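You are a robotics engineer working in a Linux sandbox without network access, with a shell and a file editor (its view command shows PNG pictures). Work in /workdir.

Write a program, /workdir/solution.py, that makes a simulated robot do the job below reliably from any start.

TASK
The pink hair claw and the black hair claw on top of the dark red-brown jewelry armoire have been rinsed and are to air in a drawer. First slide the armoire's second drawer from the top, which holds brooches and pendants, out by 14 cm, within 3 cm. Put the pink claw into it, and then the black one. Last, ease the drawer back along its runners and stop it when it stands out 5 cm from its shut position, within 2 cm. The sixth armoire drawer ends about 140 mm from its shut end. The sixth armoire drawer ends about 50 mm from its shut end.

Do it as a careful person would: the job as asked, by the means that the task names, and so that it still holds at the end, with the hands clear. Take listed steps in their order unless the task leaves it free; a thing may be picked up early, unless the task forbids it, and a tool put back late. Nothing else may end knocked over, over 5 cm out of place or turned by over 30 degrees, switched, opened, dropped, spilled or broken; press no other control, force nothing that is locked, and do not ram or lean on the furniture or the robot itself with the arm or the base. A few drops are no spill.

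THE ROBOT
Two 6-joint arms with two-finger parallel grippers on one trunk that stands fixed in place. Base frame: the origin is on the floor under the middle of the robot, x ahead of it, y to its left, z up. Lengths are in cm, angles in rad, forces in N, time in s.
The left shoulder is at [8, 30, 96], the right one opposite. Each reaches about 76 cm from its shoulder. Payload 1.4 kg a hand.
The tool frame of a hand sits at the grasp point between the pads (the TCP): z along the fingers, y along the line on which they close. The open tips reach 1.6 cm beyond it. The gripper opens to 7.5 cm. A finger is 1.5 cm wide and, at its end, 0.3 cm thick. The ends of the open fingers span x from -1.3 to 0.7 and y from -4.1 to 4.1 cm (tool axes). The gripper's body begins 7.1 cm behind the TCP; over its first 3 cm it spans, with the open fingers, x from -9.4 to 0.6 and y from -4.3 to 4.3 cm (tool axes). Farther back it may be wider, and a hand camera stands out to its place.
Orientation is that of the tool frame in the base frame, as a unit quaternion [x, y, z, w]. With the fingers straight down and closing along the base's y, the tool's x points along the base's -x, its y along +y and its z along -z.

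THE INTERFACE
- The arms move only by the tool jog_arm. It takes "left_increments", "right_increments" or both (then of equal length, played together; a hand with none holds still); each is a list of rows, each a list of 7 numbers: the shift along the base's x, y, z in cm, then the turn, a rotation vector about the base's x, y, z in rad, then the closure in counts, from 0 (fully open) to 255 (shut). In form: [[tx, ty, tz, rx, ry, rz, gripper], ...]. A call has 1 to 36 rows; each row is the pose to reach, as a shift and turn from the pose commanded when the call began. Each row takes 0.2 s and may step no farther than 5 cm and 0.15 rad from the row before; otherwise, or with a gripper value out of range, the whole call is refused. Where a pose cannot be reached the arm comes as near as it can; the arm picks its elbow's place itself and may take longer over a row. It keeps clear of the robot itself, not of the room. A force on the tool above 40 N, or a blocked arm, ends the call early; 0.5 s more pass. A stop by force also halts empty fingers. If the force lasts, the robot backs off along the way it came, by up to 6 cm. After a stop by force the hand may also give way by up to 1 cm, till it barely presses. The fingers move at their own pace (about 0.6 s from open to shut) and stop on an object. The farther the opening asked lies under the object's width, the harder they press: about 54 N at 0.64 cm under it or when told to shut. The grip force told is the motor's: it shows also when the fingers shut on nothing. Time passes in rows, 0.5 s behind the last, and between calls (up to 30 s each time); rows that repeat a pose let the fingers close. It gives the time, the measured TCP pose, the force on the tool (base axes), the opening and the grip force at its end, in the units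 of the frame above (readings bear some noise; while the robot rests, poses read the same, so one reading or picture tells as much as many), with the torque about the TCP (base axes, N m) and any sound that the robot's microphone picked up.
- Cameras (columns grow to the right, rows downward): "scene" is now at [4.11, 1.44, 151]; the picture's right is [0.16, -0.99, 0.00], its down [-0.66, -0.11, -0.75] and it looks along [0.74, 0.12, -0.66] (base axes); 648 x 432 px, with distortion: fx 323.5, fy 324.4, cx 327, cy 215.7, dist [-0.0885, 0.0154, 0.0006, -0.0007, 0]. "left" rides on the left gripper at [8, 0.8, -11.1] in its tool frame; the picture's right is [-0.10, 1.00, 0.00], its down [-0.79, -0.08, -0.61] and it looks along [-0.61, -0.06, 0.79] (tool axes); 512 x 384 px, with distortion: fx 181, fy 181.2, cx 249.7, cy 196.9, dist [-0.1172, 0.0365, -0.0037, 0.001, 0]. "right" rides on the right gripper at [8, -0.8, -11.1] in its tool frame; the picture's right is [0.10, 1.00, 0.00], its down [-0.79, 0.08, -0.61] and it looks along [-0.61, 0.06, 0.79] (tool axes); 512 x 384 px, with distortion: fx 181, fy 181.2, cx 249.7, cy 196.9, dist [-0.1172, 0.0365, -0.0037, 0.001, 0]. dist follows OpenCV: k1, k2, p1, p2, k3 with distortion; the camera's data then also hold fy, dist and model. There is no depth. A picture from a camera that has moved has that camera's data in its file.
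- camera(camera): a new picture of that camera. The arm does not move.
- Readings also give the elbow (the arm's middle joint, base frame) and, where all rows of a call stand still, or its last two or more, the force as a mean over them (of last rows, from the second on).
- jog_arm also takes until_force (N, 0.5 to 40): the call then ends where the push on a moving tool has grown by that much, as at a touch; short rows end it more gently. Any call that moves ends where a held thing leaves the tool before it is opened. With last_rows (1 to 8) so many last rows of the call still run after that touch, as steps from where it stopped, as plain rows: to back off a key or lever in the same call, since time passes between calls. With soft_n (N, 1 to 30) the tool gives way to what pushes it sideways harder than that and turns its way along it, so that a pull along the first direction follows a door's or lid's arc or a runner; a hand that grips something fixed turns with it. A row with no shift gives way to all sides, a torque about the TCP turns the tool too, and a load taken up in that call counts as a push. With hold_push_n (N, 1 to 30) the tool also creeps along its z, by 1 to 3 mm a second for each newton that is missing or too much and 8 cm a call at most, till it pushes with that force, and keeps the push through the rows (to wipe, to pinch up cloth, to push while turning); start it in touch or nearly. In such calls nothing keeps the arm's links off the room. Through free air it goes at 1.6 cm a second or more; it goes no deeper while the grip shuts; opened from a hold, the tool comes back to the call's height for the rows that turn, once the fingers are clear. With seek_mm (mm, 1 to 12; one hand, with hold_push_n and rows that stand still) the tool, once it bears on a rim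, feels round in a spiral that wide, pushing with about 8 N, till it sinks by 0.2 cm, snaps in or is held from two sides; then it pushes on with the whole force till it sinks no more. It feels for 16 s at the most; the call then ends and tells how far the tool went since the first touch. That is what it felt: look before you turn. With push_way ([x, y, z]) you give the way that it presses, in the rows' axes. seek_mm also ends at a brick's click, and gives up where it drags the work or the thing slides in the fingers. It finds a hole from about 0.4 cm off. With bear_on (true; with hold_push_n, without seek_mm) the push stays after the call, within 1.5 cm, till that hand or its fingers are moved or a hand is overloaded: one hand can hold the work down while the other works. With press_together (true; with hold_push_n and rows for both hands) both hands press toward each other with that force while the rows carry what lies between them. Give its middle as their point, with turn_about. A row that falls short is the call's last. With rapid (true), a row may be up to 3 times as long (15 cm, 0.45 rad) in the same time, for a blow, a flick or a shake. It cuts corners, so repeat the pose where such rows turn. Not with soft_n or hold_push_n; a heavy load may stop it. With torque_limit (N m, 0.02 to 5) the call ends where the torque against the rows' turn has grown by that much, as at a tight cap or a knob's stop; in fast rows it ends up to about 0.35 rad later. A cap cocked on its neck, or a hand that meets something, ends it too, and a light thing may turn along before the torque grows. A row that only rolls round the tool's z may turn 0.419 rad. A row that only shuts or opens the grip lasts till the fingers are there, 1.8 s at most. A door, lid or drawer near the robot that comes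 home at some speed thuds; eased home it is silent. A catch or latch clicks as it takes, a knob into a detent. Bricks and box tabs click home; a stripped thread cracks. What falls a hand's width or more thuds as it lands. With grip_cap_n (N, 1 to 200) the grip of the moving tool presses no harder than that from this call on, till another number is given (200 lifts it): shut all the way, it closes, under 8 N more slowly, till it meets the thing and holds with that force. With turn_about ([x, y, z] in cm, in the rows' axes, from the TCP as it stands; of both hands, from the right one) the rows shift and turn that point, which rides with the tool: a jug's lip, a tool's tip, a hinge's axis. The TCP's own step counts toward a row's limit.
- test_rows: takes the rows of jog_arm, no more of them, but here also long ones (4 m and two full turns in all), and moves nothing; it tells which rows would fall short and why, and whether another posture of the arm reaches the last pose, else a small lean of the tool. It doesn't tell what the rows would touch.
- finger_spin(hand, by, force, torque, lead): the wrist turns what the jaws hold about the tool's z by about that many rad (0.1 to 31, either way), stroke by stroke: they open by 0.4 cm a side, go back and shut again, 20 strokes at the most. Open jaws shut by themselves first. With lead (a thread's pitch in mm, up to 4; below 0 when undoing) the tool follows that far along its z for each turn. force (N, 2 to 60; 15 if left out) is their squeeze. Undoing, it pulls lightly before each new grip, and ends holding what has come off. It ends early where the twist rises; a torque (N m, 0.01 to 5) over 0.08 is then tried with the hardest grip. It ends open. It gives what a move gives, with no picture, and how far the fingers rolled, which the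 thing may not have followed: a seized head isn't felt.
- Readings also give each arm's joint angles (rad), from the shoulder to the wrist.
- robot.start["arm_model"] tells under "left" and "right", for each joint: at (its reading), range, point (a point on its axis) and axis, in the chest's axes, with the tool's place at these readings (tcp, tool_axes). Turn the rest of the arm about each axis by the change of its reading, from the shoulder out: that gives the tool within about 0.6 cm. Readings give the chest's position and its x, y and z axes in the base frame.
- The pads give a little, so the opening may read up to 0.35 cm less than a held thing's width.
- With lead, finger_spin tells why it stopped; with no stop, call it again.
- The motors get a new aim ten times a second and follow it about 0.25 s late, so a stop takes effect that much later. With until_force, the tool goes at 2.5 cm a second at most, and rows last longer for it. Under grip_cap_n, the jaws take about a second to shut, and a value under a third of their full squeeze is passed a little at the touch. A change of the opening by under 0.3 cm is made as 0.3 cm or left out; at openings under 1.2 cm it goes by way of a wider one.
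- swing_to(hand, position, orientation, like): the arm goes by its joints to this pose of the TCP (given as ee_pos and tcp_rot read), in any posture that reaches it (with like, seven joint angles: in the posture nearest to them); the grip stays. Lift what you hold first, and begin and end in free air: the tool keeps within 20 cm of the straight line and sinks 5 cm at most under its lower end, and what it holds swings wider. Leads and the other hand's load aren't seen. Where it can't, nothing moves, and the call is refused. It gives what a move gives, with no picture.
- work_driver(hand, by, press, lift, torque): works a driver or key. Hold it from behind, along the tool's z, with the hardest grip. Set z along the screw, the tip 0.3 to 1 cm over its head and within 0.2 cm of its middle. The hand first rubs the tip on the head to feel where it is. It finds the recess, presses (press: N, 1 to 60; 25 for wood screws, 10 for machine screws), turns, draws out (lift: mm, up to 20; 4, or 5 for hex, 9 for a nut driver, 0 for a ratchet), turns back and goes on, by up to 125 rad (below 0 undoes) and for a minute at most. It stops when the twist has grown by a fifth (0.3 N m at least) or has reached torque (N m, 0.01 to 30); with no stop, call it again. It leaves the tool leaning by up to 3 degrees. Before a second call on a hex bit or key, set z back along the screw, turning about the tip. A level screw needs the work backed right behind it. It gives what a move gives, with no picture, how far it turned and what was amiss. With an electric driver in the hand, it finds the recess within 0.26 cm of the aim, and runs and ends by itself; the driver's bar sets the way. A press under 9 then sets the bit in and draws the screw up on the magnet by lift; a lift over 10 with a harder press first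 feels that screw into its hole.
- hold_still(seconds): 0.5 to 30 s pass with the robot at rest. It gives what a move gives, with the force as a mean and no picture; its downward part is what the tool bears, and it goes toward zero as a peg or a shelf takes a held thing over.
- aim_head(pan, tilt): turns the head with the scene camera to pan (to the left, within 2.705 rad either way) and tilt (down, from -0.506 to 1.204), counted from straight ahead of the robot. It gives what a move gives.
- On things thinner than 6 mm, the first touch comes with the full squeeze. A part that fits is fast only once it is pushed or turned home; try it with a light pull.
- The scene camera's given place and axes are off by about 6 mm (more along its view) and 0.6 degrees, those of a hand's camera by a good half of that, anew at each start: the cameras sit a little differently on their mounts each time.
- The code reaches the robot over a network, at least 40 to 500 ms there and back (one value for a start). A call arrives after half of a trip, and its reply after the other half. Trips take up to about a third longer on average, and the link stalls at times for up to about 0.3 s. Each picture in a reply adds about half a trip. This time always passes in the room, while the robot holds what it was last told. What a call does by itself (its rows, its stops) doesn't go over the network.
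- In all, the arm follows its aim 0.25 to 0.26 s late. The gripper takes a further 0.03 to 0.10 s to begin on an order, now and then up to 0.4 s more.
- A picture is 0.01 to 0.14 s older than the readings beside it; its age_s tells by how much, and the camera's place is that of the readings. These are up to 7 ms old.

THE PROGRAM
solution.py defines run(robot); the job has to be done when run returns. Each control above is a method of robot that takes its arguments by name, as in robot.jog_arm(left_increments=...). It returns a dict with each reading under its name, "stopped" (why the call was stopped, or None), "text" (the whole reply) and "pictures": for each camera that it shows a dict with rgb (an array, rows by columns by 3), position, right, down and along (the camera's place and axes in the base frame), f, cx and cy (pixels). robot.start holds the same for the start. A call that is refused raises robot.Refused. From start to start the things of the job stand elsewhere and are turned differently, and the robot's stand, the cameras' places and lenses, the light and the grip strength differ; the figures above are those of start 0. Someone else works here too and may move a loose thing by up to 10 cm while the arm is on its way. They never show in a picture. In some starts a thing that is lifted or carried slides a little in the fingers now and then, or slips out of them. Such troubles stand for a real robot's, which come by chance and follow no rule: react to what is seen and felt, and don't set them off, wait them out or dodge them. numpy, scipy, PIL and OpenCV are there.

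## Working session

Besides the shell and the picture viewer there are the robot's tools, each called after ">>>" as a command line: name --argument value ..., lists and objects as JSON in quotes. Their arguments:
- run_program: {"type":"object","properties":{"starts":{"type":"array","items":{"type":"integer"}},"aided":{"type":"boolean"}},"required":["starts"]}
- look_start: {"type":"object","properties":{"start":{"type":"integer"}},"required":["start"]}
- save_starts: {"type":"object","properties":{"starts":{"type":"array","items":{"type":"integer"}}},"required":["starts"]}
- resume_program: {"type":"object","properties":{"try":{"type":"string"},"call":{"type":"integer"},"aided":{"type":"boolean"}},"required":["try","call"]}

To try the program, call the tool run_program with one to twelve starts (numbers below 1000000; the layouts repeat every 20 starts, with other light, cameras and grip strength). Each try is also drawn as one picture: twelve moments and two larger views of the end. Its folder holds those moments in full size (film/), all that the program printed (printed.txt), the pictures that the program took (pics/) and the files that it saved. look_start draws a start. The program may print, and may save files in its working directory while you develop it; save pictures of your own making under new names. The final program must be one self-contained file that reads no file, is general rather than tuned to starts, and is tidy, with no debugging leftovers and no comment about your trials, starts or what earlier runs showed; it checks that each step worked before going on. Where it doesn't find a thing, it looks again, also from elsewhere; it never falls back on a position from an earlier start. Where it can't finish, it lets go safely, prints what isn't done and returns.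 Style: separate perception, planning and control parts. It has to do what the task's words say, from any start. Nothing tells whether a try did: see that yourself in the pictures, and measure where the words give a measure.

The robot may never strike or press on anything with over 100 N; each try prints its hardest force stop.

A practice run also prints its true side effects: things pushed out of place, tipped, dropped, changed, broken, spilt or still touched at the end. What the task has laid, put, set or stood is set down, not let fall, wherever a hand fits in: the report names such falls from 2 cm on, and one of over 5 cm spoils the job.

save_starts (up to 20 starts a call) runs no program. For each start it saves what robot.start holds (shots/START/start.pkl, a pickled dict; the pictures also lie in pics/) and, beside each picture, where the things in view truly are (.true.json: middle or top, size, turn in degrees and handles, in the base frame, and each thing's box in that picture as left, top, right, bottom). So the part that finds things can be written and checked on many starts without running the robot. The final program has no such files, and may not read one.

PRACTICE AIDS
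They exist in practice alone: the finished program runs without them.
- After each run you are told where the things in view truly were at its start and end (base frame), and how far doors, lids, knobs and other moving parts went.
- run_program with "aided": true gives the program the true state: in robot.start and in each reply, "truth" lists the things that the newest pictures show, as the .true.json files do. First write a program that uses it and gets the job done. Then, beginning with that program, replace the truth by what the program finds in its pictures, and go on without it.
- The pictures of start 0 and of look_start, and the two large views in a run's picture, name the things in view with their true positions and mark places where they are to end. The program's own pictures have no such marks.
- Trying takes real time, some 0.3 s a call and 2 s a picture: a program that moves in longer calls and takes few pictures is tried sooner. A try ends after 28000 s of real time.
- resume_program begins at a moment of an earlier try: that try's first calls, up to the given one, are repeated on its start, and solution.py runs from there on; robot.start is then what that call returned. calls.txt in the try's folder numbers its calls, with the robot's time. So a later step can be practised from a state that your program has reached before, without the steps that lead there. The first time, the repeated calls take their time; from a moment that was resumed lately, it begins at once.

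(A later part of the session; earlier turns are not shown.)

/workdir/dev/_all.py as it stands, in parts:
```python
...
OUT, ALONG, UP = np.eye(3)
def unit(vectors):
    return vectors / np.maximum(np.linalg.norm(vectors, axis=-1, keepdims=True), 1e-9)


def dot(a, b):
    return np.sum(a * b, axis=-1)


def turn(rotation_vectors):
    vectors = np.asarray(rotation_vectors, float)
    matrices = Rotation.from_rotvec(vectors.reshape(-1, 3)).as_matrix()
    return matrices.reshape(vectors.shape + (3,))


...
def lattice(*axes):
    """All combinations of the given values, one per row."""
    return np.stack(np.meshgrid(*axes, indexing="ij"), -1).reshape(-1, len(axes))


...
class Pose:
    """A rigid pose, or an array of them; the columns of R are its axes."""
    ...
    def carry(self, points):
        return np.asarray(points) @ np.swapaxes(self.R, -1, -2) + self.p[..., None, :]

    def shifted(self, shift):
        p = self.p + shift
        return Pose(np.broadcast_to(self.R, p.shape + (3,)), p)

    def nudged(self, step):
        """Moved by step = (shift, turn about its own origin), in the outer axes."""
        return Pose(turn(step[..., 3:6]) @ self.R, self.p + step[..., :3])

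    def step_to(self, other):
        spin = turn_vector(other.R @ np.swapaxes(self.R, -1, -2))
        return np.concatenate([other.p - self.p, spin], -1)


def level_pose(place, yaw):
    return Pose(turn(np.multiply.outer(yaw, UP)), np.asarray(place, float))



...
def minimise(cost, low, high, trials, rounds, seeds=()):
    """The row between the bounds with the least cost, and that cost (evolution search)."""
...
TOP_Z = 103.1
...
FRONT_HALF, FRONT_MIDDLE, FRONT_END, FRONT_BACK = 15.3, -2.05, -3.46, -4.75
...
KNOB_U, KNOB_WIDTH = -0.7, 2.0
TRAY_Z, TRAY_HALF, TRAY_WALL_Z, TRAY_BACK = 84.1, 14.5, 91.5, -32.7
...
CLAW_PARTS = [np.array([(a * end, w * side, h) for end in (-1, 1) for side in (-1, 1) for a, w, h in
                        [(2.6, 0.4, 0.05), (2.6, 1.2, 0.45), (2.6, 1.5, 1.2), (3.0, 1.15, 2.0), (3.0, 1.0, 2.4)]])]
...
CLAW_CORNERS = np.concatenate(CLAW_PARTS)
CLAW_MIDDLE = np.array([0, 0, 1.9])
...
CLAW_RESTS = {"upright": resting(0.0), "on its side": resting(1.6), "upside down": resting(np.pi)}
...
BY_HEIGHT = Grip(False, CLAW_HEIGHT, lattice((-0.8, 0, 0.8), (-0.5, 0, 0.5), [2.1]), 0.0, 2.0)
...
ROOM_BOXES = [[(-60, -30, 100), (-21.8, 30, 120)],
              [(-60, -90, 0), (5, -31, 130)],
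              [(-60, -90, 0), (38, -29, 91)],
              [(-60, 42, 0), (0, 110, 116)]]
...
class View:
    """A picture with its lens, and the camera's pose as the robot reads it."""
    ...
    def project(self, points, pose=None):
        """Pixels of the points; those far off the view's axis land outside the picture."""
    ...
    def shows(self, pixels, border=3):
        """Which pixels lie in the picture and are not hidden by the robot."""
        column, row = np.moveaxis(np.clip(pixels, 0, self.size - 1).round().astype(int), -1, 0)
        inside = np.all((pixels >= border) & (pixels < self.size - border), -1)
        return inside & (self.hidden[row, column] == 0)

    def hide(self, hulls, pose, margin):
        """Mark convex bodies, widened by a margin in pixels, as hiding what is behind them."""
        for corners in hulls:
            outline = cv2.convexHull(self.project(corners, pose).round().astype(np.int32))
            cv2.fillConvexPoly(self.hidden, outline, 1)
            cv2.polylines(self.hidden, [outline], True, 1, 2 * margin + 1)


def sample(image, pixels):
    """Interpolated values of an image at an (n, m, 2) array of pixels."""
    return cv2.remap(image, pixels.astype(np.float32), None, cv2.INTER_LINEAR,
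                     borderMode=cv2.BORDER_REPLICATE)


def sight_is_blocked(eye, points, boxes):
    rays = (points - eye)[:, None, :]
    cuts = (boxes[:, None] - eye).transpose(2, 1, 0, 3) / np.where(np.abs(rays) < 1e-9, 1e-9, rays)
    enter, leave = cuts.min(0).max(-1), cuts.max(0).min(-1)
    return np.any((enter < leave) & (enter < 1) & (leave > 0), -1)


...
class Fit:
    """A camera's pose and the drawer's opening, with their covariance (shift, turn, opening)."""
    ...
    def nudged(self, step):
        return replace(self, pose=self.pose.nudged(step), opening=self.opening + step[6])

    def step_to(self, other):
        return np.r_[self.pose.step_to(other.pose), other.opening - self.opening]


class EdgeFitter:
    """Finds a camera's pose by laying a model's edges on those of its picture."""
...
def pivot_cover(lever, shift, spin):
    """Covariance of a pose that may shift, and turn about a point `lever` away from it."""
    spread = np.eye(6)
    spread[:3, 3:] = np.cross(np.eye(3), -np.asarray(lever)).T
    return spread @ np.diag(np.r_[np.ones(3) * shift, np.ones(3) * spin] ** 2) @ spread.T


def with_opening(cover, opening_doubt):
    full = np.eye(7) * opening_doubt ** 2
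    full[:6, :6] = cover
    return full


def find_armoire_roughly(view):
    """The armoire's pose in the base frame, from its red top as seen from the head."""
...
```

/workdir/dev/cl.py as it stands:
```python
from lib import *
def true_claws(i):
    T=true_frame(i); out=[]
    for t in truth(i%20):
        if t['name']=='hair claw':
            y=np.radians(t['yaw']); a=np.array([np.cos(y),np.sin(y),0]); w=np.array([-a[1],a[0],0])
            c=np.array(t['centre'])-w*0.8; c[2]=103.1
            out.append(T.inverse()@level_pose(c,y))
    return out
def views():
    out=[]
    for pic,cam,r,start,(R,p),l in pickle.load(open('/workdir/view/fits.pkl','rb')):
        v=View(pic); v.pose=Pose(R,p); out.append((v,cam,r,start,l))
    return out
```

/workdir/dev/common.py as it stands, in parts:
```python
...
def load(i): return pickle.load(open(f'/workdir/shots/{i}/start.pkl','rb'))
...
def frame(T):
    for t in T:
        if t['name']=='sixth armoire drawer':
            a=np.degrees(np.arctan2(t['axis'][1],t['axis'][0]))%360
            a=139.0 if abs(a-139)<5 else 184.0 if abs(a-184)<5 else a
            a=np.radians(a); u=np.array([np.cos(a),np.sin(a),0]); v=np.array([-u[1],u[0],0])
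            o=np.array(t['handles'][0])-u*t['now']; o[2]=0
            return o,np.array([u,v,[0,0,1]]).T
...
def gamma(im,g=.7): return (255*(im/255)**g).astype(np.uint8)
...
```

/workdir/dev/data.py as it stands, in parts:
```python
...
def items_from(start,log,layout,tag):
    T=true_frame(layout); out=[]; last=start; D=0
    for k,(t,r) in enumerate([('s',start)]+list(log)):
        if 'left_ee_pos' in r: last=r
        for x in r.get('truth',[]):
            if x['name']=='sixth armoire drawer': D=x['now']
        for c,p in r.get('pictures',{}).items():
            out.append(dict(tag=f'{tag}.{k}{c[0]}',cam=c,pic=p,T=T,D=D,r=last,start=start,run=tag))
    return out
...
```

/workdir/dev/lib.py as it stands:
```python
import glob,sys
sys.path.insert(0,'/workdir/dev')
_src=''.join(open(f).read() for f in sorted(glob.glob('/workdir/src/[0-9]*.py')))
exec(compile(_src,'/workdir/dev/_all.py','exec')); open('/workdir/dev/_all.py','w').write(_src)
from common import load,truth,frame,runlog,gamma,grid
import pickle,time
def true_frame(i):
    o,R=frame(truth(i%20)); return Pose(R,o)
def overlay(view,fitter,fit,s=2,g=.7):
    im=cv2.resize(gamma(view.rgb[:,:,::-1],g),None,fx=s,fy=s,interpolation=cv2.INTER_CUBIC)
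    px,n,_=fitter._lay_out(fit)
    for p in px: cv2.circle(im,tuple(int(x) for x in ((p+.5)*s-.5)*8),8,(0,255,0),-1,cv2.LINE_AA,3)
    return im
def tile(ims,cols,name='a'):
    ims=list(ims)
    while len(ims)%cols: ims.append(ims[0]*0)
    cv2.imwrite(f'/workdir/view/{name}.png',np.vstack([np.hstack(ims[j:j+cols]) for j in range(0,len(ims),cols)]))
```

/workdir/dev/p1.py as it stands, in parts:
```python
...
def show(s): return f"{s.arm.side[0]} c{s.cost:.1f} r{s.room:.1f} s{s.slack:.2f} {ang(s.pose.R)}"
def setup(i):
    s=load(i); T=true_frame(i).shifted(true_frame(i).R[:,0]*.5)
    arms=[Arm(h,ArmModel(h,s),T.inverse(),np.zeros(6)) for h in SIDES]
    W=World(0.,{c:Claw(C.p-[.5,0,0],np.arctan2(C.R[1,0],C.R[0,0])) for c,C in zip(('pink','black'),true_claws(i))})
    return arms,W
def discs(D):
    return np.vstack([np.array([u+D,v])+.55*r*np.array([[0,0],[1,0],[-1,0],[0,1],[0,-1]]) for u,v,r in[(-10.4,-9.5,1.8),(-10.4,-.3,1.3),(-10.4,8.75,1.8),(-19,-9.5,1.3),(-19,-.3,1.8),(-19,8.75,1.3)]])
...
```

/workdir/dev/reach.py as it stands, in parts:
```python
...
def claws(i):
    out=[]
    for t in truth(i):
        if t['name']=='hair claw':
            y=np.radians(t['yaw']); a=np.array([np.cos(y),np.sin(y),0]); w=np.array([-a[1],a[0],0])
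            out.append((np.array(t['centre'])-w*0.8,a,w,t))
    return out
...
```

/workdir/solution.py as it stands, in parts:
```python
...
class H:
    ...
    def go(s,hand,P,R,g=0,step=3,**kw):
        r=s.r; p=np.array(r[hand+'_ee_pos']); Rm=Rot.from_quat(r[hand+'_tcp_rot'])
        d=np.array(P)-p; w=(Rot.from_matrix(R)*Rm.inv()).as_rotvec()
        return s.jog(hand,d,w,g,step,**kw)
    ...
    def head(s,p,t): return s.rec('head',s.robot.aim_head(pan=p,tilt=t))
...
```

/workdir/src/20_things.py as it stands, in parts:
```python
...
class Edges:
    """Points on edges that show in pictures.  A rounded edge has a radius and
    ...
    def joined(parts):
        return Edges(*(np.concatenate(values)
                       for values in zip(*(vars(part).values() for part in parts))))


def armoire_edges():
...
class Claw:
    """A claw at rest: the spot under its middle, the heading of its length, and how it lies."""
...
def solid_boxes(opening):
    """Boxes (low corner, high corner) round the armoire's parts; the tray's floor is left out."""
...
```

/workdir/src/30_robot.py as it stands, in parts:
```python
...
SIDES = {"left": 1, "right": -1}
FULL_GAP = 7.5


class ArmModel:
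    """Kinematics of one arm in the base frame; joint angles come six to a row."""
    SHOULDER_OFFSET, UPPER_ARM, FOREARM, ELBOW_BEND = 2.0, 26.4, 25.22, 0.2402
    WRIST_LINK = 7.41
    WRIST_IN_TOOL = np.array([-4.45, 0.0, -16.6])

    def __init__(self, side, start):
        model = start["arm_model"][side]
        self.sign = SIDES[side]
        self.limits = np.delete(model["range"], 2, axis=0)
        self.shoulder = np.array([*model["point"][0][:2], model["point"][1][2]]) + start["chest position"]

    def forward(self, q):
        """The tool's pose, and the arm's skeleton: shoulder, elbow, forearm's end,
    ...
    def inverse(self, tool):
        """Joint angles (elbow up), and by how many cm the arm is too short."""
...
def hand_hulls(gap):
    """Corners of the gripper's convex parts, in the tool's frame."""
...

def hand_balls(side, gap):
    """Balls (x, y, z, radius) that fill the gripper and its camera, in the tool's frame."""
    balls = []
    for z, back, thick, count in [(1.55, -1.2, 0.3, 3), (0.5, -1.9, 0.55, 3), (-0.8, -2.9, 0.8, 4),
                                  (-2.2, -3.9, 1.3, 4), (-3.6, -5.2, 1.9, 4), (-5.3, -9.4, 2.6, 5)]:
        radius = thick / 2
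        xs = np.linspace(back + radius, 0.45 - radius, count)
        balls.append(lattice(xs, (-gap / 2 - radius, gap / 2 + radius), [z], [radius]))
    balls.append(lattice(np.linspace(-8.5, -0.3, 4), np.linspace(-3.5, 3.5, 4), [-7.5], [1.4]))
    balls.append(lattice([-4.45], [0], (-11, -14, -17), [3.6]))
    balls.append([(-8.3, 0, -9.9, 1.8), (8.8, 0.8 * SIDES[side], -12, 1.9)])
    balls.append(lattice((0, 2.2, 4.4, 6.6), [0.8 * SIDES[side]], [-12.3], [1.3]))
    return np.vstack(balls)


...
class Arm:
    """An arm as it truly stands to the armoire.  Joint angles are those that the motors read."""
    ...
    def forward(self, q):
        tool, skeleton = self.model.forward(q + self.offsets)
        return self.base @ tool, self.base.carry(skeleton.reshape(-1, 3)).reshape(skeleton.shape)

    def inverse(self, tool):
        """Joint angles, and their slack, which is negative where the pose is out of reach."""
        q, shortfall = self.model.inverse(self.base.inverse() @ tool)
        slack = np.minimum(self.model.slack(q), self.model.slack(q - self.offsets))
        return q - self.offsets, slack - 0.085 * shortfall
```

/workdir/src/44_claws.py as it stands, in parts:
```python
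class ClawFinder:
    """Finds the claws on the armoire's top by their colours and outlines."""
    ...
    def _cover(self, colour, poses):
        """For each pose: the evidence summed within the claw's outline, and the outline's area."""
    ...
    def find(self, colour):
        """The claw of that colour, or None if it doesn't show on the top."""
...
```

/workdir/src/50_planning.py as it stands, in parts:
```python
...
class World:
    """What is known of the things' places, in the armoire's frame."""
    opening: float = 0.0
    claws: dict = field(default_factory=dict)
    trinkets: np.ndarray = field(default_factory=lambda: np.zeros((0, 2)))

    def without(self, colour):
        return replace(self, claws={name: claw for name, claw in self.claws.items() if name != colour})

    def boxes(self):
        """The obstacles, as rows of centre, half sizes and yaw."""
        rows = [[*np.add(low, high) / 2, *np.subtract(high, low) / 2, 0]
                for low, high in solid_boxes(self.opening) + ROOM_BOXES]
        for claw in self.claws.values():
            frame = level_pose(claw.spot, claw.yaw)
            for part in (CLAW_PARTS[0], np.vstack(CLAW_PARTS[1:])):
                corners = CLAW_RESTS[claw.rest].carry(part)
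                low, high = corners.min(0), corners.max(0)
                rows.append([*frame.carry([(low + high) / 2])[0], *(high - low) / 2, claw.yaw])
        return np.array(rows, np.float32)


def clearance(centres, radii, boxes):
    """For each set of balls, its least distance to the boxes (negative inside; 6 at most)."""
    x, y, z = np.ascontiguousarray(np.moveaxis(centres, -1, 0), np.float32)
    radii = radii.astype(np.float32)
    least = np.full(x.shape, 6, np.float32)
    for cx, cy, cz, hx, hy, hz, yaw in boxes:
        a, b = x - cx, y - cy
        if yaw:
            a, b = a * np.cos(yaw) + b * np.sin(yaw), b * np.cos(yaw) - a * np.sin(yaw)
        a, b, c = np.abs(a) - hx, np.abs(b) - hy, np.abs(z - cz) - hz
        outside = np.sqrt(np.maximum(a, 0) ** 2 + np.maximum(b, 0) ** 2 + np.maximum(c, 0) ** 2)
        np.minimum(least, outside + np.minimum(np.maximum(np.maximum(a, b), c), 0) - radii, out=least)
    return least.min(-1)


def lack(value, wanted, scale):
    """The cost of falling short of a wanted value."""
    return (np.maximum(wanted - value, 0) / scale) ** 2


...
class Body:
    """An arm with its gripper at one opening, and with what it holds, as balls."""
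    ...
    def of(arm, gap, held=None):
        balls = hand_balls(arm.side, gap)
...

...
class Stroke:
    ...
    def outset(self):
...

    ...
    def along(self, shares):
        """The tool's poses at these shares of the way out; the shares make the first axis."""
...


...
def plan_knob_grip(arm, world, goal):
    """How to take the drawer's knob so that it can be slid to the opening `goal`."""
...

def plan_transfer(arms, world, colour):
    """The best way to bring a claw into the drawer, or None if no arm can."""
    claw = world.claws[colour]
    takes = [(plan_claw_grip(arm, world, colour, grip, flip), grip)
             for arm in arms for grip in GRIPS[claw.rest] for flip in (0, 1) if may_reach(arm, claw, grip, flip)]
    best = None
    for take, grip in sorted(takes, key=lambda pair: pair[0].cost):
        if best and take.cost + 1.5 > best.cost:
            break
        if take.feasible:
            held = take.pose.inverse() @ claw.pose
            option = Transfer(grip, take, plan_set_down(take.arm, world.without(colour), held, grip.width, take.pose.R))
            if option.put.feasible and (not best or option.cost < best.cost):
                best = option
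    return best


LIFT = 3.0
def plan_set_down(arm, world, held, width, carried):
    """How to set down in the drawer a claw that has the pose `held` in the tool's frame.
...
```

```bash
cd /workdir && python3 - <<'E'
s=open('src/30_robot.py').read()
s=s.replace('''def hand_balls(side, gap):''','''def open_gripper_edges(side):
    """Edges of the wide open gripper that its own camera sees, in the tool's frame."""
    finger = [[(0.36, 4.12, 1.7), (0.45, 4.55, -1.08), (0.54, 6.08, -5.01), (0.61, 6.11, -5.97)],
              [(0.3, 3.75, 1.7), (-1.18, 3.79, 1.3), (-3.0, 3.85, -0.99), (-4.99, 3.88, -3.77)]]
    racks = [[(0.55, -3.0, -6.35), (0.55, -0.3, -6.38)], [(0.54, 0.5, -7.39), (0.54, 2.5, -7.4)],
             [(0.55, 4.2, -6.17), (0.55, 6.0, -6.17)], [(0.55, 6.23, -6.21), (-3.0, 6.21, -6.23)],
             [(0.55, -6.19, -6.7), (-3.0, -6.16, -6.73)]]
    lines = [np.multiply(line, (1, mirror, 1)) for line in finger for mirror in (-1, 1)]
    lines += [np.multiply(line, (1, -SIDES[side], 1)) for line in racks]
    return Edges.joined([Edges.along(line) for line in lines])


def hand_balls(side, gap):''')
s=s.replace('''FULL_GAP = 7.5
''','''FULL_GAP = 7.5
PARKED = np.array([-0.4, -0.7, 2.15, 0.7, np.pi / 2, 0.0])
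TRUNK_BOXES = [[(-12, -9, 0), (7, 9, 160)], [(-10, -36, 70), (13, 36, 91)]]


def read_tool(readings, side):
    R = Rotation.from_quat(readings[side + "_tcp_rot"]).as_matrix()
    return Pose(R, np.array(readings[side + "_ee_pos"], float))
''')
open('src/30_robot.py','w').write(s)

s=open('src/44_claws.py').read()
s+='''
    def refine(self, colour, claw):
        """The claw, moved a little (also in height) to where this view has it."""
        sight = unit(claw.spot + CLAW_MIDDLE - self.view.pose.p)

        def poses(rows):
            return level_pose(claw.spot + rows[:, :3], claw.yaw + rows[:, 3]) @ CLAW_RESTS[claw.rest]

        def cost(rows):
            doubt = 0.02 * dot(rows[:, :3], rows[:, :3]) + 0.12 * (rows[:, :3] @ sight) ** 2
            return doubt + 0.2 * rows[:, 3] ** 2 - self._cover(colour, poses(rows))[0] / area

        _, (area,) = self._cover(colour, poses(np.zeros((1, 4))))
        best, _ = minimise(cost, (-1.6, -1.6, -1.0, -0.4), (1.6, 1.6, 1.0, 0.4), 60, 10, [np.zeros(4)])
        (total,), (area,) = self._cover(colour, poses(best[None]))
        return Claw(claw.spot + best[:3], claw.yaw + best[3], claw.rest, total / area / 0.6)


def find_trinkets(view, opening):
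    """Places (u, v) on the open drawer's floor that something other than velvet takes up."""
    us, vs = np.arange(-9, opening + FRONT_BACK, 0.35), np.arange(-13, 13.1, 0.35)
    floor = lattice(us, vs, [TRAY_Z + 0.5])
    pixels = view.project(floor).reshape(len(us), len(vs), 2)
    walls = np.array(solid_boxes(opening))
    seen = view.shows(pixels) & ~sight_is_blocked(view.pose.p, floor, walls).reshape(len(us), len(vs))
    if seen.sum() < 100:
        return np.zeros((0, 2))
    colours = np.stack([sample(channel, pixels) for channel in (view.light / 3, view.red, view.blue)], -1)
    odd = seen & (np.linalg.norm(colours - np.median(colours[seen], 0), axis=-1) > 0.17)
    odd = cv2.morphologyEx(odd.astype(np.uint8), cv2.MORPH_OPEN, np.ones((2, 2)))
    odd |= cv2.dilate(odd, np.ones((9, 1)), anchor=(0, 8)) & ~seen
    return floor[:, :2].reshape(len(us), len(vs), 2)[::2, ::2][odd[::2, ::2] > 0]
'''
open('src/44_claws.py','w').write(s)

s=open('src/50_planning.py').read()
s=s.replace('''    trinkets: np.ndarray = field(default_factory=lambda: np.zeros((0, 2)))
''','''    trinkets: np.ndarray = field(default_factory=lambda: np.zeros((0, 2)))
    robot_base: Pose = None
''')
a=s.index('        rows = [[*np.add(low'); b=s.index('def clearance')
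s=s[:a]+'''        def row(corners, frame):
            low, high = np.min(corners, 0), np.max(corners, 0)
            return [*frame.carry([(low + high) / 2])[0], *(high - low) / 2, np.arctan2(*frame.R[1::-1, 0])]

        rows = [row(box, level_pose((0, 0, 0), 0)) for box in solid_boxes(self.opening) + ROOM_BOXES]
        rows += [row(box, self.robot_base) for box in TRUNK_BOXES]
        for claw in self.claws.values():
            rows += [row(CLAW_RESTS[claw.rest].carry(part), level_pose(claw.spot, claw.yaw))
                     for part in (CLAW_PARTS[0], np.vstack(CLAW_PARTS[1:]))]
        return np.array(rows, np.float32)


'''+s[b:]
s+='''

def over_support(places, opening):
    """How far places lie inside the area, seen from above, of the top and the open drawer."""
    u, v = places[..., 0], np.abs(places[..., 1])
    return np.maximum(np.minimum(-2.5 - u, 21.0 - v), np.minimum(opening + FRONT_BACK - u, TRAY_HALF - v))


def plan_route(body, start, end, world, carrying=False):
    """Joint angles from start to end round the obstacles, and the least clearance on the way.
    What is carried stays low, and over the top or the drawer."""
    boxes = world.boxes()
    ends = body.room(np.array([start, end]), boxes)

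    def paths(rows, count):
        share = np.linspace(0, 1, count)[:, None]
        bulges = np.pad(rows.reshape(-1, 2, 4), ((0, 0), (0, 0), (0, 2)))
        return start + share * (end - start) + np.sin(np.pi * share * (1, 2)) @ bulges

    def cost(rows):
        q = paths(rows, 18)
        places = body.arm.forward(q)[0].p
        gone = np.linalg.norm(places - places[:, :1], axis=-1), np.linalg.norm(places - places[:, -1:], axis=-1)
        wanted = np.minimum(np.minimum(ends[0] + 0.3 * gone[0], ends[1] + 0.3 * gone[1]), 2.2 if carrying else 3.5)
        slack = body.arm.model.slack(q)
        total = lack(body.room(q, boxes), wanted, 0.3) + lack(slack, np.minimum(slack[:, [0, -1]].min(), 0.1), 0.02)
        if carrying:
            total += lack(over_support(places, world.opening), 2.0, 2.0) + lack(-places[..., 2], -TOP_Z - 5, 3.0)
        return total.mean(1) + 3 * dot(rows, rows)

    best = np.zeros(8)
    if cost(best[None])[0] > 0.05:
        reach = np.array([0.5, 0.9, 0.9, 0.9, 0.25, 0.4, 0.4, 0.4])
        near = np.random.default_rng(0).normal(0, 0.2, (100, 8)) * reach
        best, _ = minimise(cost, -reach, reach, 80, 14, [best, near])
    q = paths(best[None], 60)[0]
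    room = body.room(q, boxes)
    return q, float(np.min(room - min(ends.min(), 0)))
'''
open('src/50_planning.py','w').write(s)
s=open('dev/p1.py').read().replace("    return arms,W","    W.robot_base=T.inverse()\n    return arms,W"); open('dev/p1.py','w').write(s)
E
cat > src/46_locator.py <<'E'


class Locator:
    """Keeps track of where the armoire stands and of how far the joints are off their readings.

    The state is the armoire's x, y and yaw in the base frame, then six offsets for each arm."""
    OFFSET_DOUBT = np.array([0.02, 0.025, 0.03, 0.04, 0.04, 0.04])
    ENOUGH_SUPPORT = 0.5

    def __init__(self, start):
        self.edges = armoire_edges()
        self.models = {side: ArmModel(side, start) for side in SIDES}
        self.slots = {side: np.arange(6) + 3 + 6 * index for index, side in enumerate(SIDES)}
        self.state = np.zeros(15)
        self.cover = np.diag(np.r_[0.9, 0.9, 0.01, self.OFFSET_DOUBT, self.OFFSET_DOUBT] ** 2)
        self.last_joints = {}
        self.read_mounts, self.mounts = {}, {}
        for side in SIDES:
            view = View(start["pictures"][side])
            self.read_mounts[side] = read_tool(start, side).inverse() @ view.read_pose
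            prior = Fit(self.read_mounts[side], 0.0, with_opening(pivot_cover((0, 0, 0), 0.3, 0.005), 0.01))
            fit = EdgeFitter(view, open_gripper_edges(side)).fit(prior)
            self.mounts[side] = fit.pose if fit.support > self.ENOUGH_SUPPORT else prior.pose
            note("mount", side, prior.step_to(fit)[:3], fit.support)  # dev

    def base(self, state=None):
        """The robot's base frame as seen from the armoire."""
        x, y, yaw = (self.state if state is None else state)[:3]
        return level_pose((x, y, 0), yaw).inverse()

    def arm(self, side, state=None):
        state = self.state if state is None else state
        return Arm(side, self.models[side], self.base(state), state[self.slots[side]])

    def scene_view(self, picture, readings):
        view = View(picture)
        cube = lattice(*[(-5, 5)] * 3)
        for side, model in self.models.items():
            tool = read_tool(readings, side)
            joints = model.forward(model.inverse(tool)[0])[1]
            links = [np.vstack([a + cube, b + cube]) for a, b in zip(joints[:-1], joints[1:])]
            hand = [tool.carry(hull) for hull in hand_hulls(FULL_GAP)]
            view.hide(links + hand + [tool.carry(self.mounts[side].p + cube / 3)], view.read_pose, 6)
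        return view

    def discover(self, view):
        """Search a view from the head for the armoire.  Tells whether it was found."""
        score, rough = find_armoire_roughly(view)
        if score < 0.35:
            return False
        camera = rough.inverse() @ view.read_pose
        cover = pivot_cover((-18, 0, TOP_Z) - camera.p, (1.8, 1.8, 0.8), (0.014, 0.014, 0.06))
        fit = EdgeFitter(view, self.edges, sight_blockers).fit(Fit(camera, 0.0, with_opening(cover, 0.3)))
        note("discover", score, fit.support, fit.count)  # dev
        if fit.support < self.ENOUGH_SUPPORT:
            return False
        view.pose = fit.pose
        found = view.read_pose @ fit.pose.inverse()
        self.state[:3] = *found.carry([(0, 0, 95)])[0, :2], np.arctan2(*found.R[1::-1, 0])
        return True

    def fit_scene_view(self, view, opening, doubt):
        """Place a view from the head.  Gives the drawer's opening, or None if the armoire doesn't show."""
        camera = self.base() @ view.read_pose
        cover = pivot_cover((0, 0, 0), 0.6, 0.008) + pivot_cover((0, 0, 95) - camera.p, 0.6, 0.005)
        fit = EdgeFitter(view, self.edges, sight_blockers).fit(Fit(camera, opening, with_opening(cover, doubt)))
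        note("scene", fit.support, fit.count, "opening", fit.opening, np.sqrt(fit.cover[6, 6]))  # dev
        keep("scene", view, fit)  # dev
        view.pose = fit.pose
        return fit.opening if fit.support > self.ENOUGH_SUPPORT else None

    def hand_view(self, picture, side, gap, held=None):
        view = View(picture)
        hulls = hand_hulls(gap) + ([held.carry(CLAW_CORNERS)] if held else [])
        view.hide(hulls, self.mounts[side], 3)
        return view

    def fit_hand_view(self, view, side, opening, doubt):
        """Place a view from a hand and learn from it.  Gives the drawer's opening, or None."""
        q = self.models[side].inverse(view.read_pose @ self.read_mounts[side].inverse())[0]
        slots = self.slots[side]
        travel = np.abs(q - self.last_joints.get(side, q))
        self.cover[slots, slots] += 0.003 ** 2 + (0.016 * np.tanh(np.linalg.norm(travel) / 0.5)) ** 2
        self.last_joints[side] = q

        def camera(state):
            return self.arm(side, state).forward(q)[0] @ self.mounts[side]

        expected = camera(self.state)
        slopes = np.array([expected.step_to(camera(self.state + 1e-4 * step)) for step in np.eye(15)]).T / 1e-4
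        cover = slopes @ self.cover @ slopes.T + pivot_cover((0, 0, 0), 0.05, 0.001)
        fit = EdgeFitter(view, self.edges, sight_blockers).fit(Fit(expected, opening, with_opening(cover, doubt)))
        keep(side, view, fit, q=q, state=self.state.copy())  # dev
        before = self.arm(side).forward(q)[0]  # dev
        if fit.support < self.ENOUGH_SUPPORT or fit.count < 40:
            note("hand fit refused", fit.support, fit.count)  # dev
            view.pose = expected
            return None
        gain = self.cover @ slopes.T @ np.linalg.inv(cover)
        self.state += gain @ expected.step_to(fit.pose)
        self.cover -= gain @ (cover - fit.cover[:6, :6]) @ gain.T
        view.pose = camera(self.state)
        note("hand", side, fit.support, fit.count, "tcp moved", before.step_to(self.arm(side).forward(q)[0]) * [1, 1, 1, 57, 57, 57], "opening", fit.opening, "dq", self.state[slots] * 57.3)  # dev
        return fit.opening
E
cat > src/60_control.py <<'E'


# ------------------------------------------------------------------- control

class Trouble(Exception):
    """A step can't be done."""


class Hand:
    """Moves one arm; poses are those of the true tool in the armoire's frame."""
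    MOST_ROWS = 36

    def __init__(self, robot, side, locator):
        self.robot, self.side, self.locator = robot, side, locator
        self.readings = robot.start
        self.closure = 0

    @property
    def arm(self):
        return self.locator.arm(self.side)

    @property
    def joints(self):
        return self.arm.model.inverse(read_tool(self.readings, self.side))[0]

    @property
    def pose(self):
        return self.arm.forward(self.joints)[0]

    @property
    def gap(self):
        return self.readings[self.side + "_finger_gap"]

    def _jog(self, steps, **options):
        """Play rows of steps from the commanded pose.  Tells whether all of them were played."""
        rows = [[*map(float, step), self.closure] for step in steps]
        self.readings = self.robot.jog_arm(**{self.side + "_increments": rows}, **options)
        trace(self, rows, options)  # dev
        return not self.readings["stopped"] and "out of reach" not in self.readings["text"]

    def follow(self, path, speed, **options):
        """Go along a path of joint angles at `speed` cm a row, starting and stopping gently."""
        model = self.arm.model
        poses = model.forward(path)[0]
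        legs = poses[:-1].step_to(poses[1:])
        effort = np.max([np.linalg.norm(legs[:, :3], axis=1) / speed,
                         np.linalg.norm(legs[:, 3:], axis=1) / min(0.11, 0.045 * speed)], 0)
        marks = np.r_[0, np.cumsum(effort + 1e-9)]
        count = int(marks[-1]) + 3
        pace = np.minimum(np.minimum(np.arange(count) + 1, count - np.arange(count)), 3.0)
        at = np.cumsum(pace) * marks[-1] / pace.sum()
        aims = model.forward(np.column_stack([np.interp(at, marks, angles) for angles in path.T]))[0]
        origin = poses[0]
        for first in range(0, count, self.MOST_ROWS):
            batch = aims[first:first + self.MOST_ROWS]
            if not self._jog(origin.step_to(batch), **options):
                return False
            origin = batch[-1]
        return True

    def go_straight(self, goal, speed, **options):
        here = self.pose
        line = here.nudged(np.outer(np.linspace(0, 1, 12), here.step_to(goal)))
        return self.follow(self.arm.inverse(line)[0], speed, **options)

    def settle(self, goal, within=0.2):
        """Make up for what the soft joints have left the tool short of a goal."""
        for _ in range(3):
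            miss = self.pose.step_to(goal)
            if np.linalg.norm(miss * [1, 1, 1, 6, 6, 6]) < within:
                break
            if not self.go_straight(goal, 1.0):
                return False
        return True

    def open_to(self, gap):
        self.closure = round(255 * (1 - gap / FULL_GAP))
        self._jog(np.zeros((2, 6)))

    def shut(self, force):
        self.closure = 255
        self._jog(np.zeros((6, 6)), grip_cap_n=force)
E
cat > src/70_job.py <<'E'


# ------------------------------------------------------------------- the job

WORKING_OPENING, AIRING_OPENING = 15.4, 5.0
COLOURS = ("pink", "black")
CLAW_SQUEEZE, KNOB_SQUEEZE = 20, 200


class Job:
    def __init__(self, robot):
        self.robot = robot
        self.locator = Locator(robot.start)
        self.hands = {side: Hand(robot, side, self.locator) for side in SIDES}
        self.world = World()
        self.wood = None

    @property
    def arms(self):
        return [hand.arm for hand in self.hands.values()]

    # Looking

    def scene_view(self, picture=None):
        picture = picture or self.robot.camera(camera="scene")["pictures"]["scene"]
        readings = {name: value for side, hand in self.hands.items()
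                    for name, value in hand.readings.items() if name.startswith(side)}
        return self.locator.scene_view(picture, readings)

    def find_armoire(self):
        view = self.scene_view(self.robot.start["pictures"]["scene"])
        for pan in (0.0, 0.6, -0.6, None):
            if self.locator.discover(view):
                self.world.robot_base = self.locator.base()
                return
            if pan is not None:
                self.robot.aim_head(pan=pan, tilt=0.75)
                view = self.scene_view()
        raise Trouble("the armoire is not in sight")

    def face_armoire(self):
        x, y, z = self.locator.base().inverse().carry([(-3, 0, 97)])[0] - self.robot.start["pictures"]["scene"]["position"]
        self.robot.aim_head(pan=float(np.arctan2(y, x)), tilt=float(np.arctan2(-z, np.hypot(x, y))))

    def look_from_head(self, doubt=0.3):
        view = self.scene_view()
        opening = self.locator.fit_scene_view(view, self.world.opening, doubt)
        if opening is None:
            raise Trouble("the armoire is lost from sight")
        self.world.opening = opening
        return view

    def look_from_hand(self, hand, doubt=0.1, held=None):
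        picture = self.robot.camera(camera=hand.side)["pictures"][hand.side]
        view = self.locator.hand_view(picture, hand.side, hand.gap, held)
        opening = self.locator.fit_hand_view(view, hand.side, self.world.opening, doubt)
        if opening is not None:
            self.world.opening = opening
        return view

    def survey_claws(self, colours):
        view = self.look_from_head()
        finder = ClawFinder(view)
        self.wood = finder.wood
        for colour in colours:
            self.world.claws.pop(colour, None)
            claw = finder.find(colour)
            note("claw", colour, claw)  # dev
            if claw:
                self.world.claws[colour] = claw
        self.world.trinkets = find_trinkets(view, self.world.opening)

    # Moving

    def travel(self, hand, end, held=None, world=None):
        body = Body.of(hand.arm, hand.gap, held)
        path, room = plan_route(body, hand.joints, end, world or self.world, carrying=held is not None)
        note("route", hand.side, "room", room)  # dev
        if room < 0:
            raise Trouble("there is no free way for the arm")
        return hand.follow(path, 2.0 if held else 3.5)

    def travel_to(self, hand, goal, held=None, world=None):
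        return self.travel(hand, hand.arm.inverse(goal)[0], held, world)

    def park(self, hand):
        if np.abs(hand.joints - PARKED).max() > 0.1:
            self.travel(hand, PARKED)

    # The drawer

    def slide_drawer(self, goal):
        for _ in range(4):
            plans = [plan_knob_grip(arm, self.world, goal) for arm in self.arms]
            plan = min(plans, key=lambda stroke: stroke.cost)
            note("knob plans", [describe(p) for p in plans])  # dev
            if not plan.feasible:
                raise Trouble("the knob is out of reach")
            hand = self.hands[plan.arm.side]
            self.slide_by_knob(hand, plan, goal)
            self.park(hand)
            self.look_from_head(doubt=1.0)
            if abs(self.world.opening - goal) < 0.8:
                return
        raise Trouble("the drawer doesn't come to rest where it should")

    def slide_by_knob(self, hand, plan, goal):
        planned_at = self.world.opening
        hand.open_to(plan.gap)
        self.travel_to(hand, plan.pose.shifted(plan.way * 1.5))
        self.look_from_hand(hand, doubt=0.3)
        hand.go_straight(plan.pose.shifted(plan.way * 0.6), 1.5)
        self.look_from_hand(hand, doubt=0.3)
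        grip = plan.pose.shifted((self.world.opening - planned_at) * OUT)
        hand.settle(grip.shifted(plan.way * 0.4))
        if hand.go_straight(grip, 0.5, until_force=10):
            hand.settle(grip, 0.3)
        hand.shut(KNOB_SQUEEZE)
        if abs(hand.gap - KNOB_WIDTH) < 0.5:
            self.draw(hand, goal)
        hand.open_to(plan.gap)
        hand.go_straight(hand.pose.shifted(plan.way), 1.0)

    def draw(self, hand, goal):
        """Slide the drawer, whose knob the hand holds, and then take the strain off the arm."""
        asked, start = 0.0, hand.pose.p[0]
        for _ in range(4):
            rest = goal - self.world.opening
            if abs(rest) < 0.3 or abs(hand.gap - KNOB_WIDTH) > 0.5:
                break
            before = hand.pose
            hand.go_straight(before.shifted(rest * OUT), 0.8)
            asked += rest
            self.world.opening += hand.pose.p[0] - before.p[0]
            if abs(rest) > 3:
                start -= hand.pose.p[0]
                self.look_from_hand(hand, doubt=0.5)
                start += hand.pose.p[0]
        strain = np.clip(asked - (hand.pose.p[0] - start), -3, 3)
        hand.go_straight(hand.pose.shifted(-0.8 * strain * OUT), 0.8)

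    # The claws

    def stow(self, colour, waiting):
        for _ in range(6):
            self.survey_claws(waiting)
            if colour not in self.world.claws:
                raise Trouble(f"the {colour} claw is not to be seen")
            plan = plan_transfer(self.arms, self.world, colour)
            if not plan:
                raise Trouble(f"the {colour} claw is out of reach")
            note("transfer", colour, plan.grip.endwise, plan.grip.width, describe(plan.take), describe(plan.put))  # dev
            hand = self.hands[plan.take.arm.side]
            held = self.take(hand, colour, plan)
            done = held is not None and self.put(hand, colour, plan, held)
            self.park(hand)
            if done:
                return
        raise Trouble(f"the {colour} claw can't be held")

    def take(self, hand, colour, plan):
        """Grip and lift a claw.  Gives its pose in the tool's frame, or None if that failed."""
        take, claw = plan.take, self.world.claws[colour]
        tool_on_claw = claw.pose.inverse() @ take.pose
        hand.open_to(take.gap)
        self.travel_to(hand, take.outset.shifted(2 * UP))
        for share in (1.0, 0.45, 0.0):
            view = self.look_from_hand(hand)
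            seen = ClawFinder(view, self.wood).refine(colour, claw)
            note("refined", seen.spot - claw.spot, np.degrees(seen.yaw - claw.yaw), seen.match)  # dev
            keep("claw", view, None, claw=seen, colour=colour)  # dev
            if seen.match < 0.3:
                return None
            goal = (seen.pose @ tool_on_claw).shifted(share * take.way)
            if not (hand.go_straight(goal, 0.8) and hand.settle(goal)):
                hand.go_straight(take.outset, 1.0)
                return None
        self.look_from_hand(hand)  # dev
        hand.shut(CLAW_SQUEEZE)
        held = aligned(hand.pose.inverse() @ seen.pose, plan.grip)
        self.world = self.world.without(colour)
        if hand.gap > 0.8 and hand.go_straight(hand.pose.shifted(LIFT * UP), 0.8) and hand.gap > 0.8:
            return held
        hand.open_to(take.gap)
        hand.go_straight(take.outset.shifted(2 * UP), 1.0)
        return None

    def put(self, hand, colour, plan, held):
        """Carry the held claw into the drawer and let it go.  Tells whether that worked."""
        put = plan_set_down(hand.arm, self.world, held, plan.grip.width, hand.pose.R)
        note("put", describe(put))  # dev
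        if not self.travel_to(hand, put.outset, held):
            return False
        for share in (0.5, 0.0):
            self.look_from_hand(hand, held=held)
            goal = put.along(share)
            if not (hand.go_straight(goal, 0.8, until_force=12) and hand.settle(goal, 0.3)):
                break
        self.look_from_hand(hand, held=held)  # dev
        kept = hand.gap > 0.8
        lying = hand.pose @ held
        hand.open_to(put.gap)
        hand.go_straight(hand.pose.shifted(put.way), 1.0)
        self.world.claws[colour] = Claw(np.r_[lying.carry([CLAW_MIDDLE])[0, :2], TRAY_Z], np.arctan2(*lying.R[1::-1, 0]))
        return kept

    def do(self):
        self.find_armoire()
        self.face_armoire()
        for hand in self.hands.values():
            self.park(hand)
        self.survey_claws(COLOURS)
        self.slide_drawer(WORKING_OPENING)
        for index, colour in enumerate(COLOURS):
            self.stow(colour, COLOURS[index:])
        self.look_from_head()  # dev
        self.slide_drawer(AIRING_OPENING)


def aligned(held, grip):
    """A claw's pose in the tool's frame once the pads have squared it up and centred it."""
    axis = held.R[:, 0 if grip.endwise else 1 + (grip is BY_HEIGHT)]
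    R = turn(np.cross(axis, ALONG) * np.sign(axis[1])) @ held.R
    middle = held.carry(grip.contacts).mean(0) * [1, 0, 1]
    return Pose(R, middle - R @ grip.contacts.mean(0))


def run(robot):
    robot = Recorder(robot)  # dev
    try:
        Job(robot).do()
    except Trouble as trouble:
        print("Not done:", trouble)
    finally:  # dev
        robot.save()  # dev
E
cat > dev/devtools.py <<'E'


import pickle, time, traceback
np.set_printoptions(suppress=True, linewidth=220, precision=2, legacy='1.25')
KEPT = []; CALLS = []; LINES = []
def note(*a):
    LINES.append(f"[{len(CALLS)}] " + " ".join(f"{x:.2f}" if isinstance(x, (float, np.floating)) else str(x) for x in a))
def keep(kind, view, fit, **more):
    pose = fit.pose if fit else view.pose
    if 'claw' in more: more['claw'] = vars(more['claw'])
    KEPT.append(dict(kind=kind, call=len(CALLS) - 1, pose=(pose.R, pose.p), hidden=np.packbits(view.hidden), fit=fit and dict(opening=fit.opening, cover=fit.cover, support=fit.support, count=fit.count), **more))
def describe(s):
    z = s.pose.R[:, 2]
    return f"{s.arm.side[0]} c{s.cost:.1f} r{s.room:.1f} s{s.slack:.2f} p{np.degrees(np.arccos(-z[2])):.0f} az{np.degrees(np.arctan2(z[1], z[0])):.0f} y{np.degrees(np.arcsin(s.pose.R[2, 1])):.0f} at{s.pose.p.round(1)}"
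def trace(hand, rows, options):
    r = hand.readings; s = hand.side
    odd = [l[:200] for l in r['text'].split('\n') if any(k in l.lower() for k in ('sound', 'reach', 'short', 'heard')) ]
    note("  jog", s[0], len(rows), np.array(rows[-1][:3]), "->", hand.pose.p, "F", np.array(r[s + '_force']).round(0), "gap", hand.gap, r[s + '_finger_force'], r['stopped'] or '', *odd)
class Recorder:
    def __init__(self, robot):
        self.robot = robot; self.start = robot.start; self.Refused = robot.Refused; self.t0 = time.time()
    def __getattr__(self, name):
        def call(**kw):
            r = getattr(self.robot, name)(**kw); CALLS.append((name, kw, r)); return r
        return call
    def save(self):
        pickle.dump(dict(start=self.start, calls=CALLS, kept=KEPT), open('log.pkl', 'wb'))
        open('notes.txt', 'w').write("\n".join(LINES) + "\n")
        print('calls', len(CALLS), 'wall', round(time.time() - self.t0))
E
cat > build.py <<'E'
import glob,sys
src=''.join(open(f).read() for f in sorted(glob.glob('/workdir/src/[0-9]*.py')))
if 'final' in sys.argv:
    src=''.join(l for l in src.splitlines(True) if not l.rstrip().endswith('# dev'))
else: src+=open('/workdir/dev/devtools.py').read()
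compile(src,'s','exec'); open('/workdir/solution.py','w').write(src); print(len(src.splitlines()),'lines')
E
sed -i "s#^_src=.*#_src=''.join(open(f).read() for f in sorted(glob.glob('/workdir/src/[0-9]*.py')))+open('/workdir/dev/devtools.py').read()#" dev/lib.py; sed -i '/^def read_tool/d' dev/data.py
python3 build.py
cat > dev/fake.py <<'E'
from cl import *
# offline dry run: perfect kinematic robot, no pictures; checks plans and routes
import p1
for i in eval(sys.argv[1]):
    arms,W=p1.setup(i); s=load(i); out=[]; t=time.time()
    for a in arms:
        q=a.model.inverse(read_tool(s,a.side))[0]; b=Body.of(a,7.5); out.append((a.side[0],round(float(b.room(q[None],W.boxes())[0]),1),round(plan_route(b,q,PARKED,W)[1],1),round(float(b.room(PARKED[None],W.boxes())[0]),1)))
    k=min([plan_knob_grip(a,W,15.4) for a in arms],key=lambda x:x.cost); b=Body.of(k.arm,k.gap)
    out.append(('knob',describe(k)[:28],round(plan_route(b,PARKED,k.arm.inverse(k.along(1.5))[0],W)[1],1),round(float(k.arm.inverse(k.along(1.5))[1]),2)))
    W.opening=15.4; out.append(round(plan_route(b,k.arm.inverse(k.along(1.).shifted(15.4*OUT))[0],PARKED,W)[1],1)); W.trinkets=p1.discs(15.4)
    for col in COLOURS:
        T=plan_transfer(arms,W,col); a=T.take.arm; held=T.take.pose.inverse()@W.claws[col].pose
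        r1=plan_route(Body.of(a,7.5),PARKED,a.inverse(T.take.outset.shifted(2*UP))[0],W)[1]; W=W.without(col)
        q,r2=plan_route(Body.of(a,3,held),a.inverse(T.take.pose.shifted(LIFT*UP))[0],a.inverse(T.put.outset)[0],W,True); P=a.forward(q)[0].p
        C=T.put.pose@held; W.claws[col]=Claw(np.r_[C.carry([CLAW_MIDDLE])[0,:2],TRAY_Z],np.arctan2(C.R[1,0],C.R[0,0]))
        r3=plan_route(Body.of(a,T.put.gap),a.inverse(T.put.outset)[0],PARKED,W)[1]
        out.append((col[0],round(T.cost),round(r1,1),round(r2,1),round(r3,1),'zmax',round(P[:,2].max()),'sup',round(over_support(P,15.4).min(),1)))
    print(i,*out,round(time.time()-t))
E
export OMP_NUM_THREADS=1 OPENBLAS_NUM_THREADS=1; cd dev; (python3 fake.py "range(0,10)" > ../view/p1a.txt &  python3 fake.py "range(10,20)" > ../view/p1b.txt; wait); cat ../view/p1a.txt ../view/p1b.txt | tr -d "',"
```

```text
1510 lines
0 (l 1.8 1.8 6.0) (r -4.3 0.0 -5.5) (knob l c1.4 r1.2 s0.13 p80 az168  6.0 0.38) 3.4 (p 3 0.0 2.9 0.0 zmax 109 sup 0.9) (b 7 0.0 2.1 0.0 zmax 110 sup -0.3) 16
1 (l 6.0 6.0 6.0) (r 6.0 6.0 6.0) (knob l c0.6 r1.2 s0.28 p81 az-179 6.0 0.45) 3.5 (p 7 4.7 2.2 3.2 zmax 108 sup 0.4) (b 11 5.7 3.1 5.9 zmax 110 sup 1.4) 10
2 (l 6.0 6.0 6.0) (r -3.9 0.0 -9.0) (knob l c0.6 r1.2 s0.24 p81 az177  6.0 0.43) 6.0 (p 14 4.6 2.5 3.5 zmax 109 sup -0.4) (b 7 0.0 1.4 0.0 zmax 108 sup 1.4) 18
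3 (l -0.2 0.0 6.0) (r 0.2 0.2 5.0) (knob l c0.6 r1.2 s0.27 p80 az-179 6.0 0.54) 2.2 (p 12 3.0 2.2 3.5 zmax 109 sup 0.8) (b 4 5.0 2.5 3.0 zmax 109 sup -0.5) 14
4 (l 1.8 1.8 6.0) (r 4.7 4.5 6.0) (knob l c0.5 r1.2 s0.21 p87 az180  6.0 0.56) 5.7 (p 19 3.7 1.5 3.4 zmax 111 sup 0.7) (b 6 5.0 2.2 3.6 zmax 109 sup 1.8) 9
5 (l -0.3 0.0 6.0) (r 0.1 0.1 5.0) (knob l c0.6 r1.2 s0.27 p80 az-179 6.0 0.54) 2.2 (p 7 5.0 2.1 4.0 zmax 109 sup 1.0) (b 7 5.0 1.4 2.9 zmax 109 sup 3.0) 14
6 (l 2.5 2.5 6.0) (r 0.5 0.5 3.8) (knob l c0.5 r1.2 s0.27 p82 az-180 6.0 0.58) 6.0 (p 5 3.8 1.7 3.6 zmax 109 sup -0.4) (b 4 3.8 2.2 1.9 zmax 108 sup 3.3) 8
7 (l 6.0 6.0 6.0) (r 1.0 1.0 6.0) (knob l c1.2 r1.2 s0.18 p80 az-168 3.9 0.44) 1.2 (p 3 4.6 2.5 4.3 zmax 109 sup 2.1) (b 5 4.8 2.3 3.1 zmax 108 sup -0.3) 10
8 (l -1.0 0.0 6.0) (r 1.3 0.0 -0.3) (knob l c0.8 r1.2 s0.17 p80 az-178 6.0 0.44) 1.7 (p 6 0.0 1.9 0.5 zmax 109 sup 4.9) (b 3 0.0 2.3 0.5 zmax 108 sup 2.3) 16
9 (l 2.5 2.5 6.0) (r 0.3 0.3 3.9) (knob l c0.5 r1.2 s0.27 p82 az-180 6.0 0.58) 6.0 (p 27 3.2 0.0 3.7 zmax 110 sup -0.6) (b 7 3.9 2.2 3.2 zmax 109 sup 0.2) 10
10 (l 6.0 6.0 6.0) (r 1.4 1.4 6.0) (knob l c1.7 r1.2 s0.19 p79 az-160 3.6 0.48) 1.2 (p 3 5.1 2.0 4.3 zmax 109 sup 0.8) (b 4 5.0 2.6 4.3 zmax 109 sup 1.6) 11
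11 (l -0.2 0.0 6.0) (r 0.4 0.4 5.0) (knob l c0.6 r1.2 s0.27 p80 az-179 6.0 0.54) 2.2 (p 4 5.0 2.2 3.8 zmax 108 sup 1.8) (b 3 5.0 2.5 2.0 zmax 108 sup 5.6) 13
12 (l 0.6 0.6 6.0) (r 0.2 0.2 0.8) (knob l c0.6 r1.2 s0.27 p80 az-180 6.0 0.55) 4.0 (p 4 0.8 2.3 0.9 zmax 109 sup -0.1) (b 4 0.8 2.2 2.3 zmax 108 sup 1.5) 13
13 (l -0.1 0.0 6.0) (r 0.2 0.2 5.0) (knob l c0.6 r1.2 s0.27 p80 az-179 6.0 0.54) 2.2 (p 3 5.0 2.3 3.2 zmax 109 sup -0.3) (b 4 4.6 2.2 3.8 zmax 108 sup 1.7) 12
14 (l -1.0 0.0 6.0) (r 1.2 0.0 -0.3) (knob l c0.8 r1.2 s0.17 p80 az-178 6.0 0.44) 1.7 (p 11 0.0 2.2 0.4 zmax 108 sup 1.5) (b 6 0.0 2.4 0.0 zmax 109 sup 2.8) 14
15 (l 2.0 2.0 6.0) (r 4.9 4.5 6.0) (knob l c0.5 r1.2 s0.21 p87 az180  6.0 0.56) 5.7 (p 6 4.7 2.2 3.8 zmax 108 sup 0.1) (b 5 5.0 2.3 2.5 zmax 109 sup 5.6) 9
16 (l 6.0 6.0 6.0) (r 0.7 0.7 6.0) (knob l c0.8 r1.2 s0.24 p80 az-174 4.1 0.45) 1.2 (p 4 1.6 2.1 4.3 zmax 109 sup 1.8) (b 3 5.1 2.2 4.5 zmax 109 sup 2.5) 11
17 (l 3.2 3.2 6.0) (r 0.9 0.9 2.5) (knob l c0.5 r1.2 s0.27 p82 az180  6.0 0.59) 6.0 (p 7 2.5 1.4 2.5 zmax 109 sup -0.8) (b 6 2.5 2.2 2.5 zmax 109 sup 1.3) 10
18 (l 6.0 6.0 6.0) (r 1.4 1.4 6.0) (knob l c1.7 r1.2 s0.19 p79 az-160 3.6 0.48) 1.2 (p 4 5.0 2.5 3.4 zmax 108 sup 0.8) (b 5 4.9 2.9 3.9 zmax 109 sup 0.3) 8
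19 (l 6.0 6.0 6.0) (r -3.9 0.0 -9.0) (knob l c0.6 r1.2 s0.24 p81 az177  6.0 0.43) 6.0 (p 4 5.0 2.4 3.2 zmax 108 sup 0.0) (b 3 0.0 1.8 0.0 zmax 109 sup 1.1) 15
```

```bash
cd /workdir && wc -l src/* | tail -12; cat > dev/t7.py <<'E'
from cl import *
import p1
for i in (0,2,3,6,7,8,12,19):
    arms,W=p1.setup(i); s=load(i); o=[]
    for a in arms:
        q=a.model.inverse(read_tool(s,a.side))[0]; t,sk=a.forward(q); o+=[a.side[0],'sh',sk[0,:2].round(0),'tcp',t.p[:2].round(0),'wrist',sk[3,:2].round(0)]
    print(i,*o)
V=views(); ims=[]
for k in (1,4,7,16):
    v=V[k][0]; im=gamma(v.rgb[:,:,::-1],.8).copy()
    for z,col in((104,(0,255,0)),):
        for vv in(30,40,50,60):
            cv2.polylines(im,[v.project(np.array([(u,vv,z) for u in range(-40,11,5)],float)).round().astype(np.int32)],False,col,1)
        for u in(-30,-20,-10,0,10):
            cv2.polylines(im,[v.project(np.array([(u,vv,z) for vv in range(30,61,5)],float)).round().astype(np.int32)],False,col,1)
    ims.append(im)
tile(ims,2)
E
python3 dev/t7.py
```

```text
   15 src/00_head.py
   96 src/10_geometry.py
  173 src/20_things.py
  146 src/30_robot.py
  230 src/40_vision.py
  104 src/44_claws.py
  104 src/46_locator.py
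  296 src/50_planning.py
   82 src/60_control.py
  235 src/70_job.py
 1481 total
0 l sh [53.  2.] tcp [ 30. -19.] wrist [ 26. -22.] r sh [14. 48.] tcp [-16.  36.] wrist [-19.  33.]
2 l sh [54. 12.] tcp [31. -9.] wrist [ 27. -12.] r sh [15. 57.] tcp [-9. 36.] wrist [-12.  33.]
3 l sh [63. -9.] tcp [ 39. -30.] wrist [ 35. -33.] r sh [24. 36.] tcp [10. 18.] wrist [ 7. 15.]
6 l sh [68. -4.] tcp [ 44. -25.] wrist [ 41. -28.] r sh [29. 41.] tcp [12. 26.] wrist [ 8. 23.]
7 l sh [ 44. -11.] tcp [21. -9.] wrist [17. -9.] r sh [48. 49.] tcp [17. 51.] wrist [12. 52.]
8 l sh [58. -4.] tcp [ 34. -24.] wrist [ 31. -27.] r sh [18. 42.] tcp [-2. 34.] wrist [-6. 31.]
12 l sh [63. -4.] tcp [ 39. -25.] wrist [ 36. -28.] r sh [24. 41.] tcp [11. 23.] wrist [ 7. 20.]
19 l sh [54. 12.] tcp [30. -9.] wrist [ 27. -12.] r sh [15. 57.] tcp [-9. 36.] wrist [-12.  33.]
```

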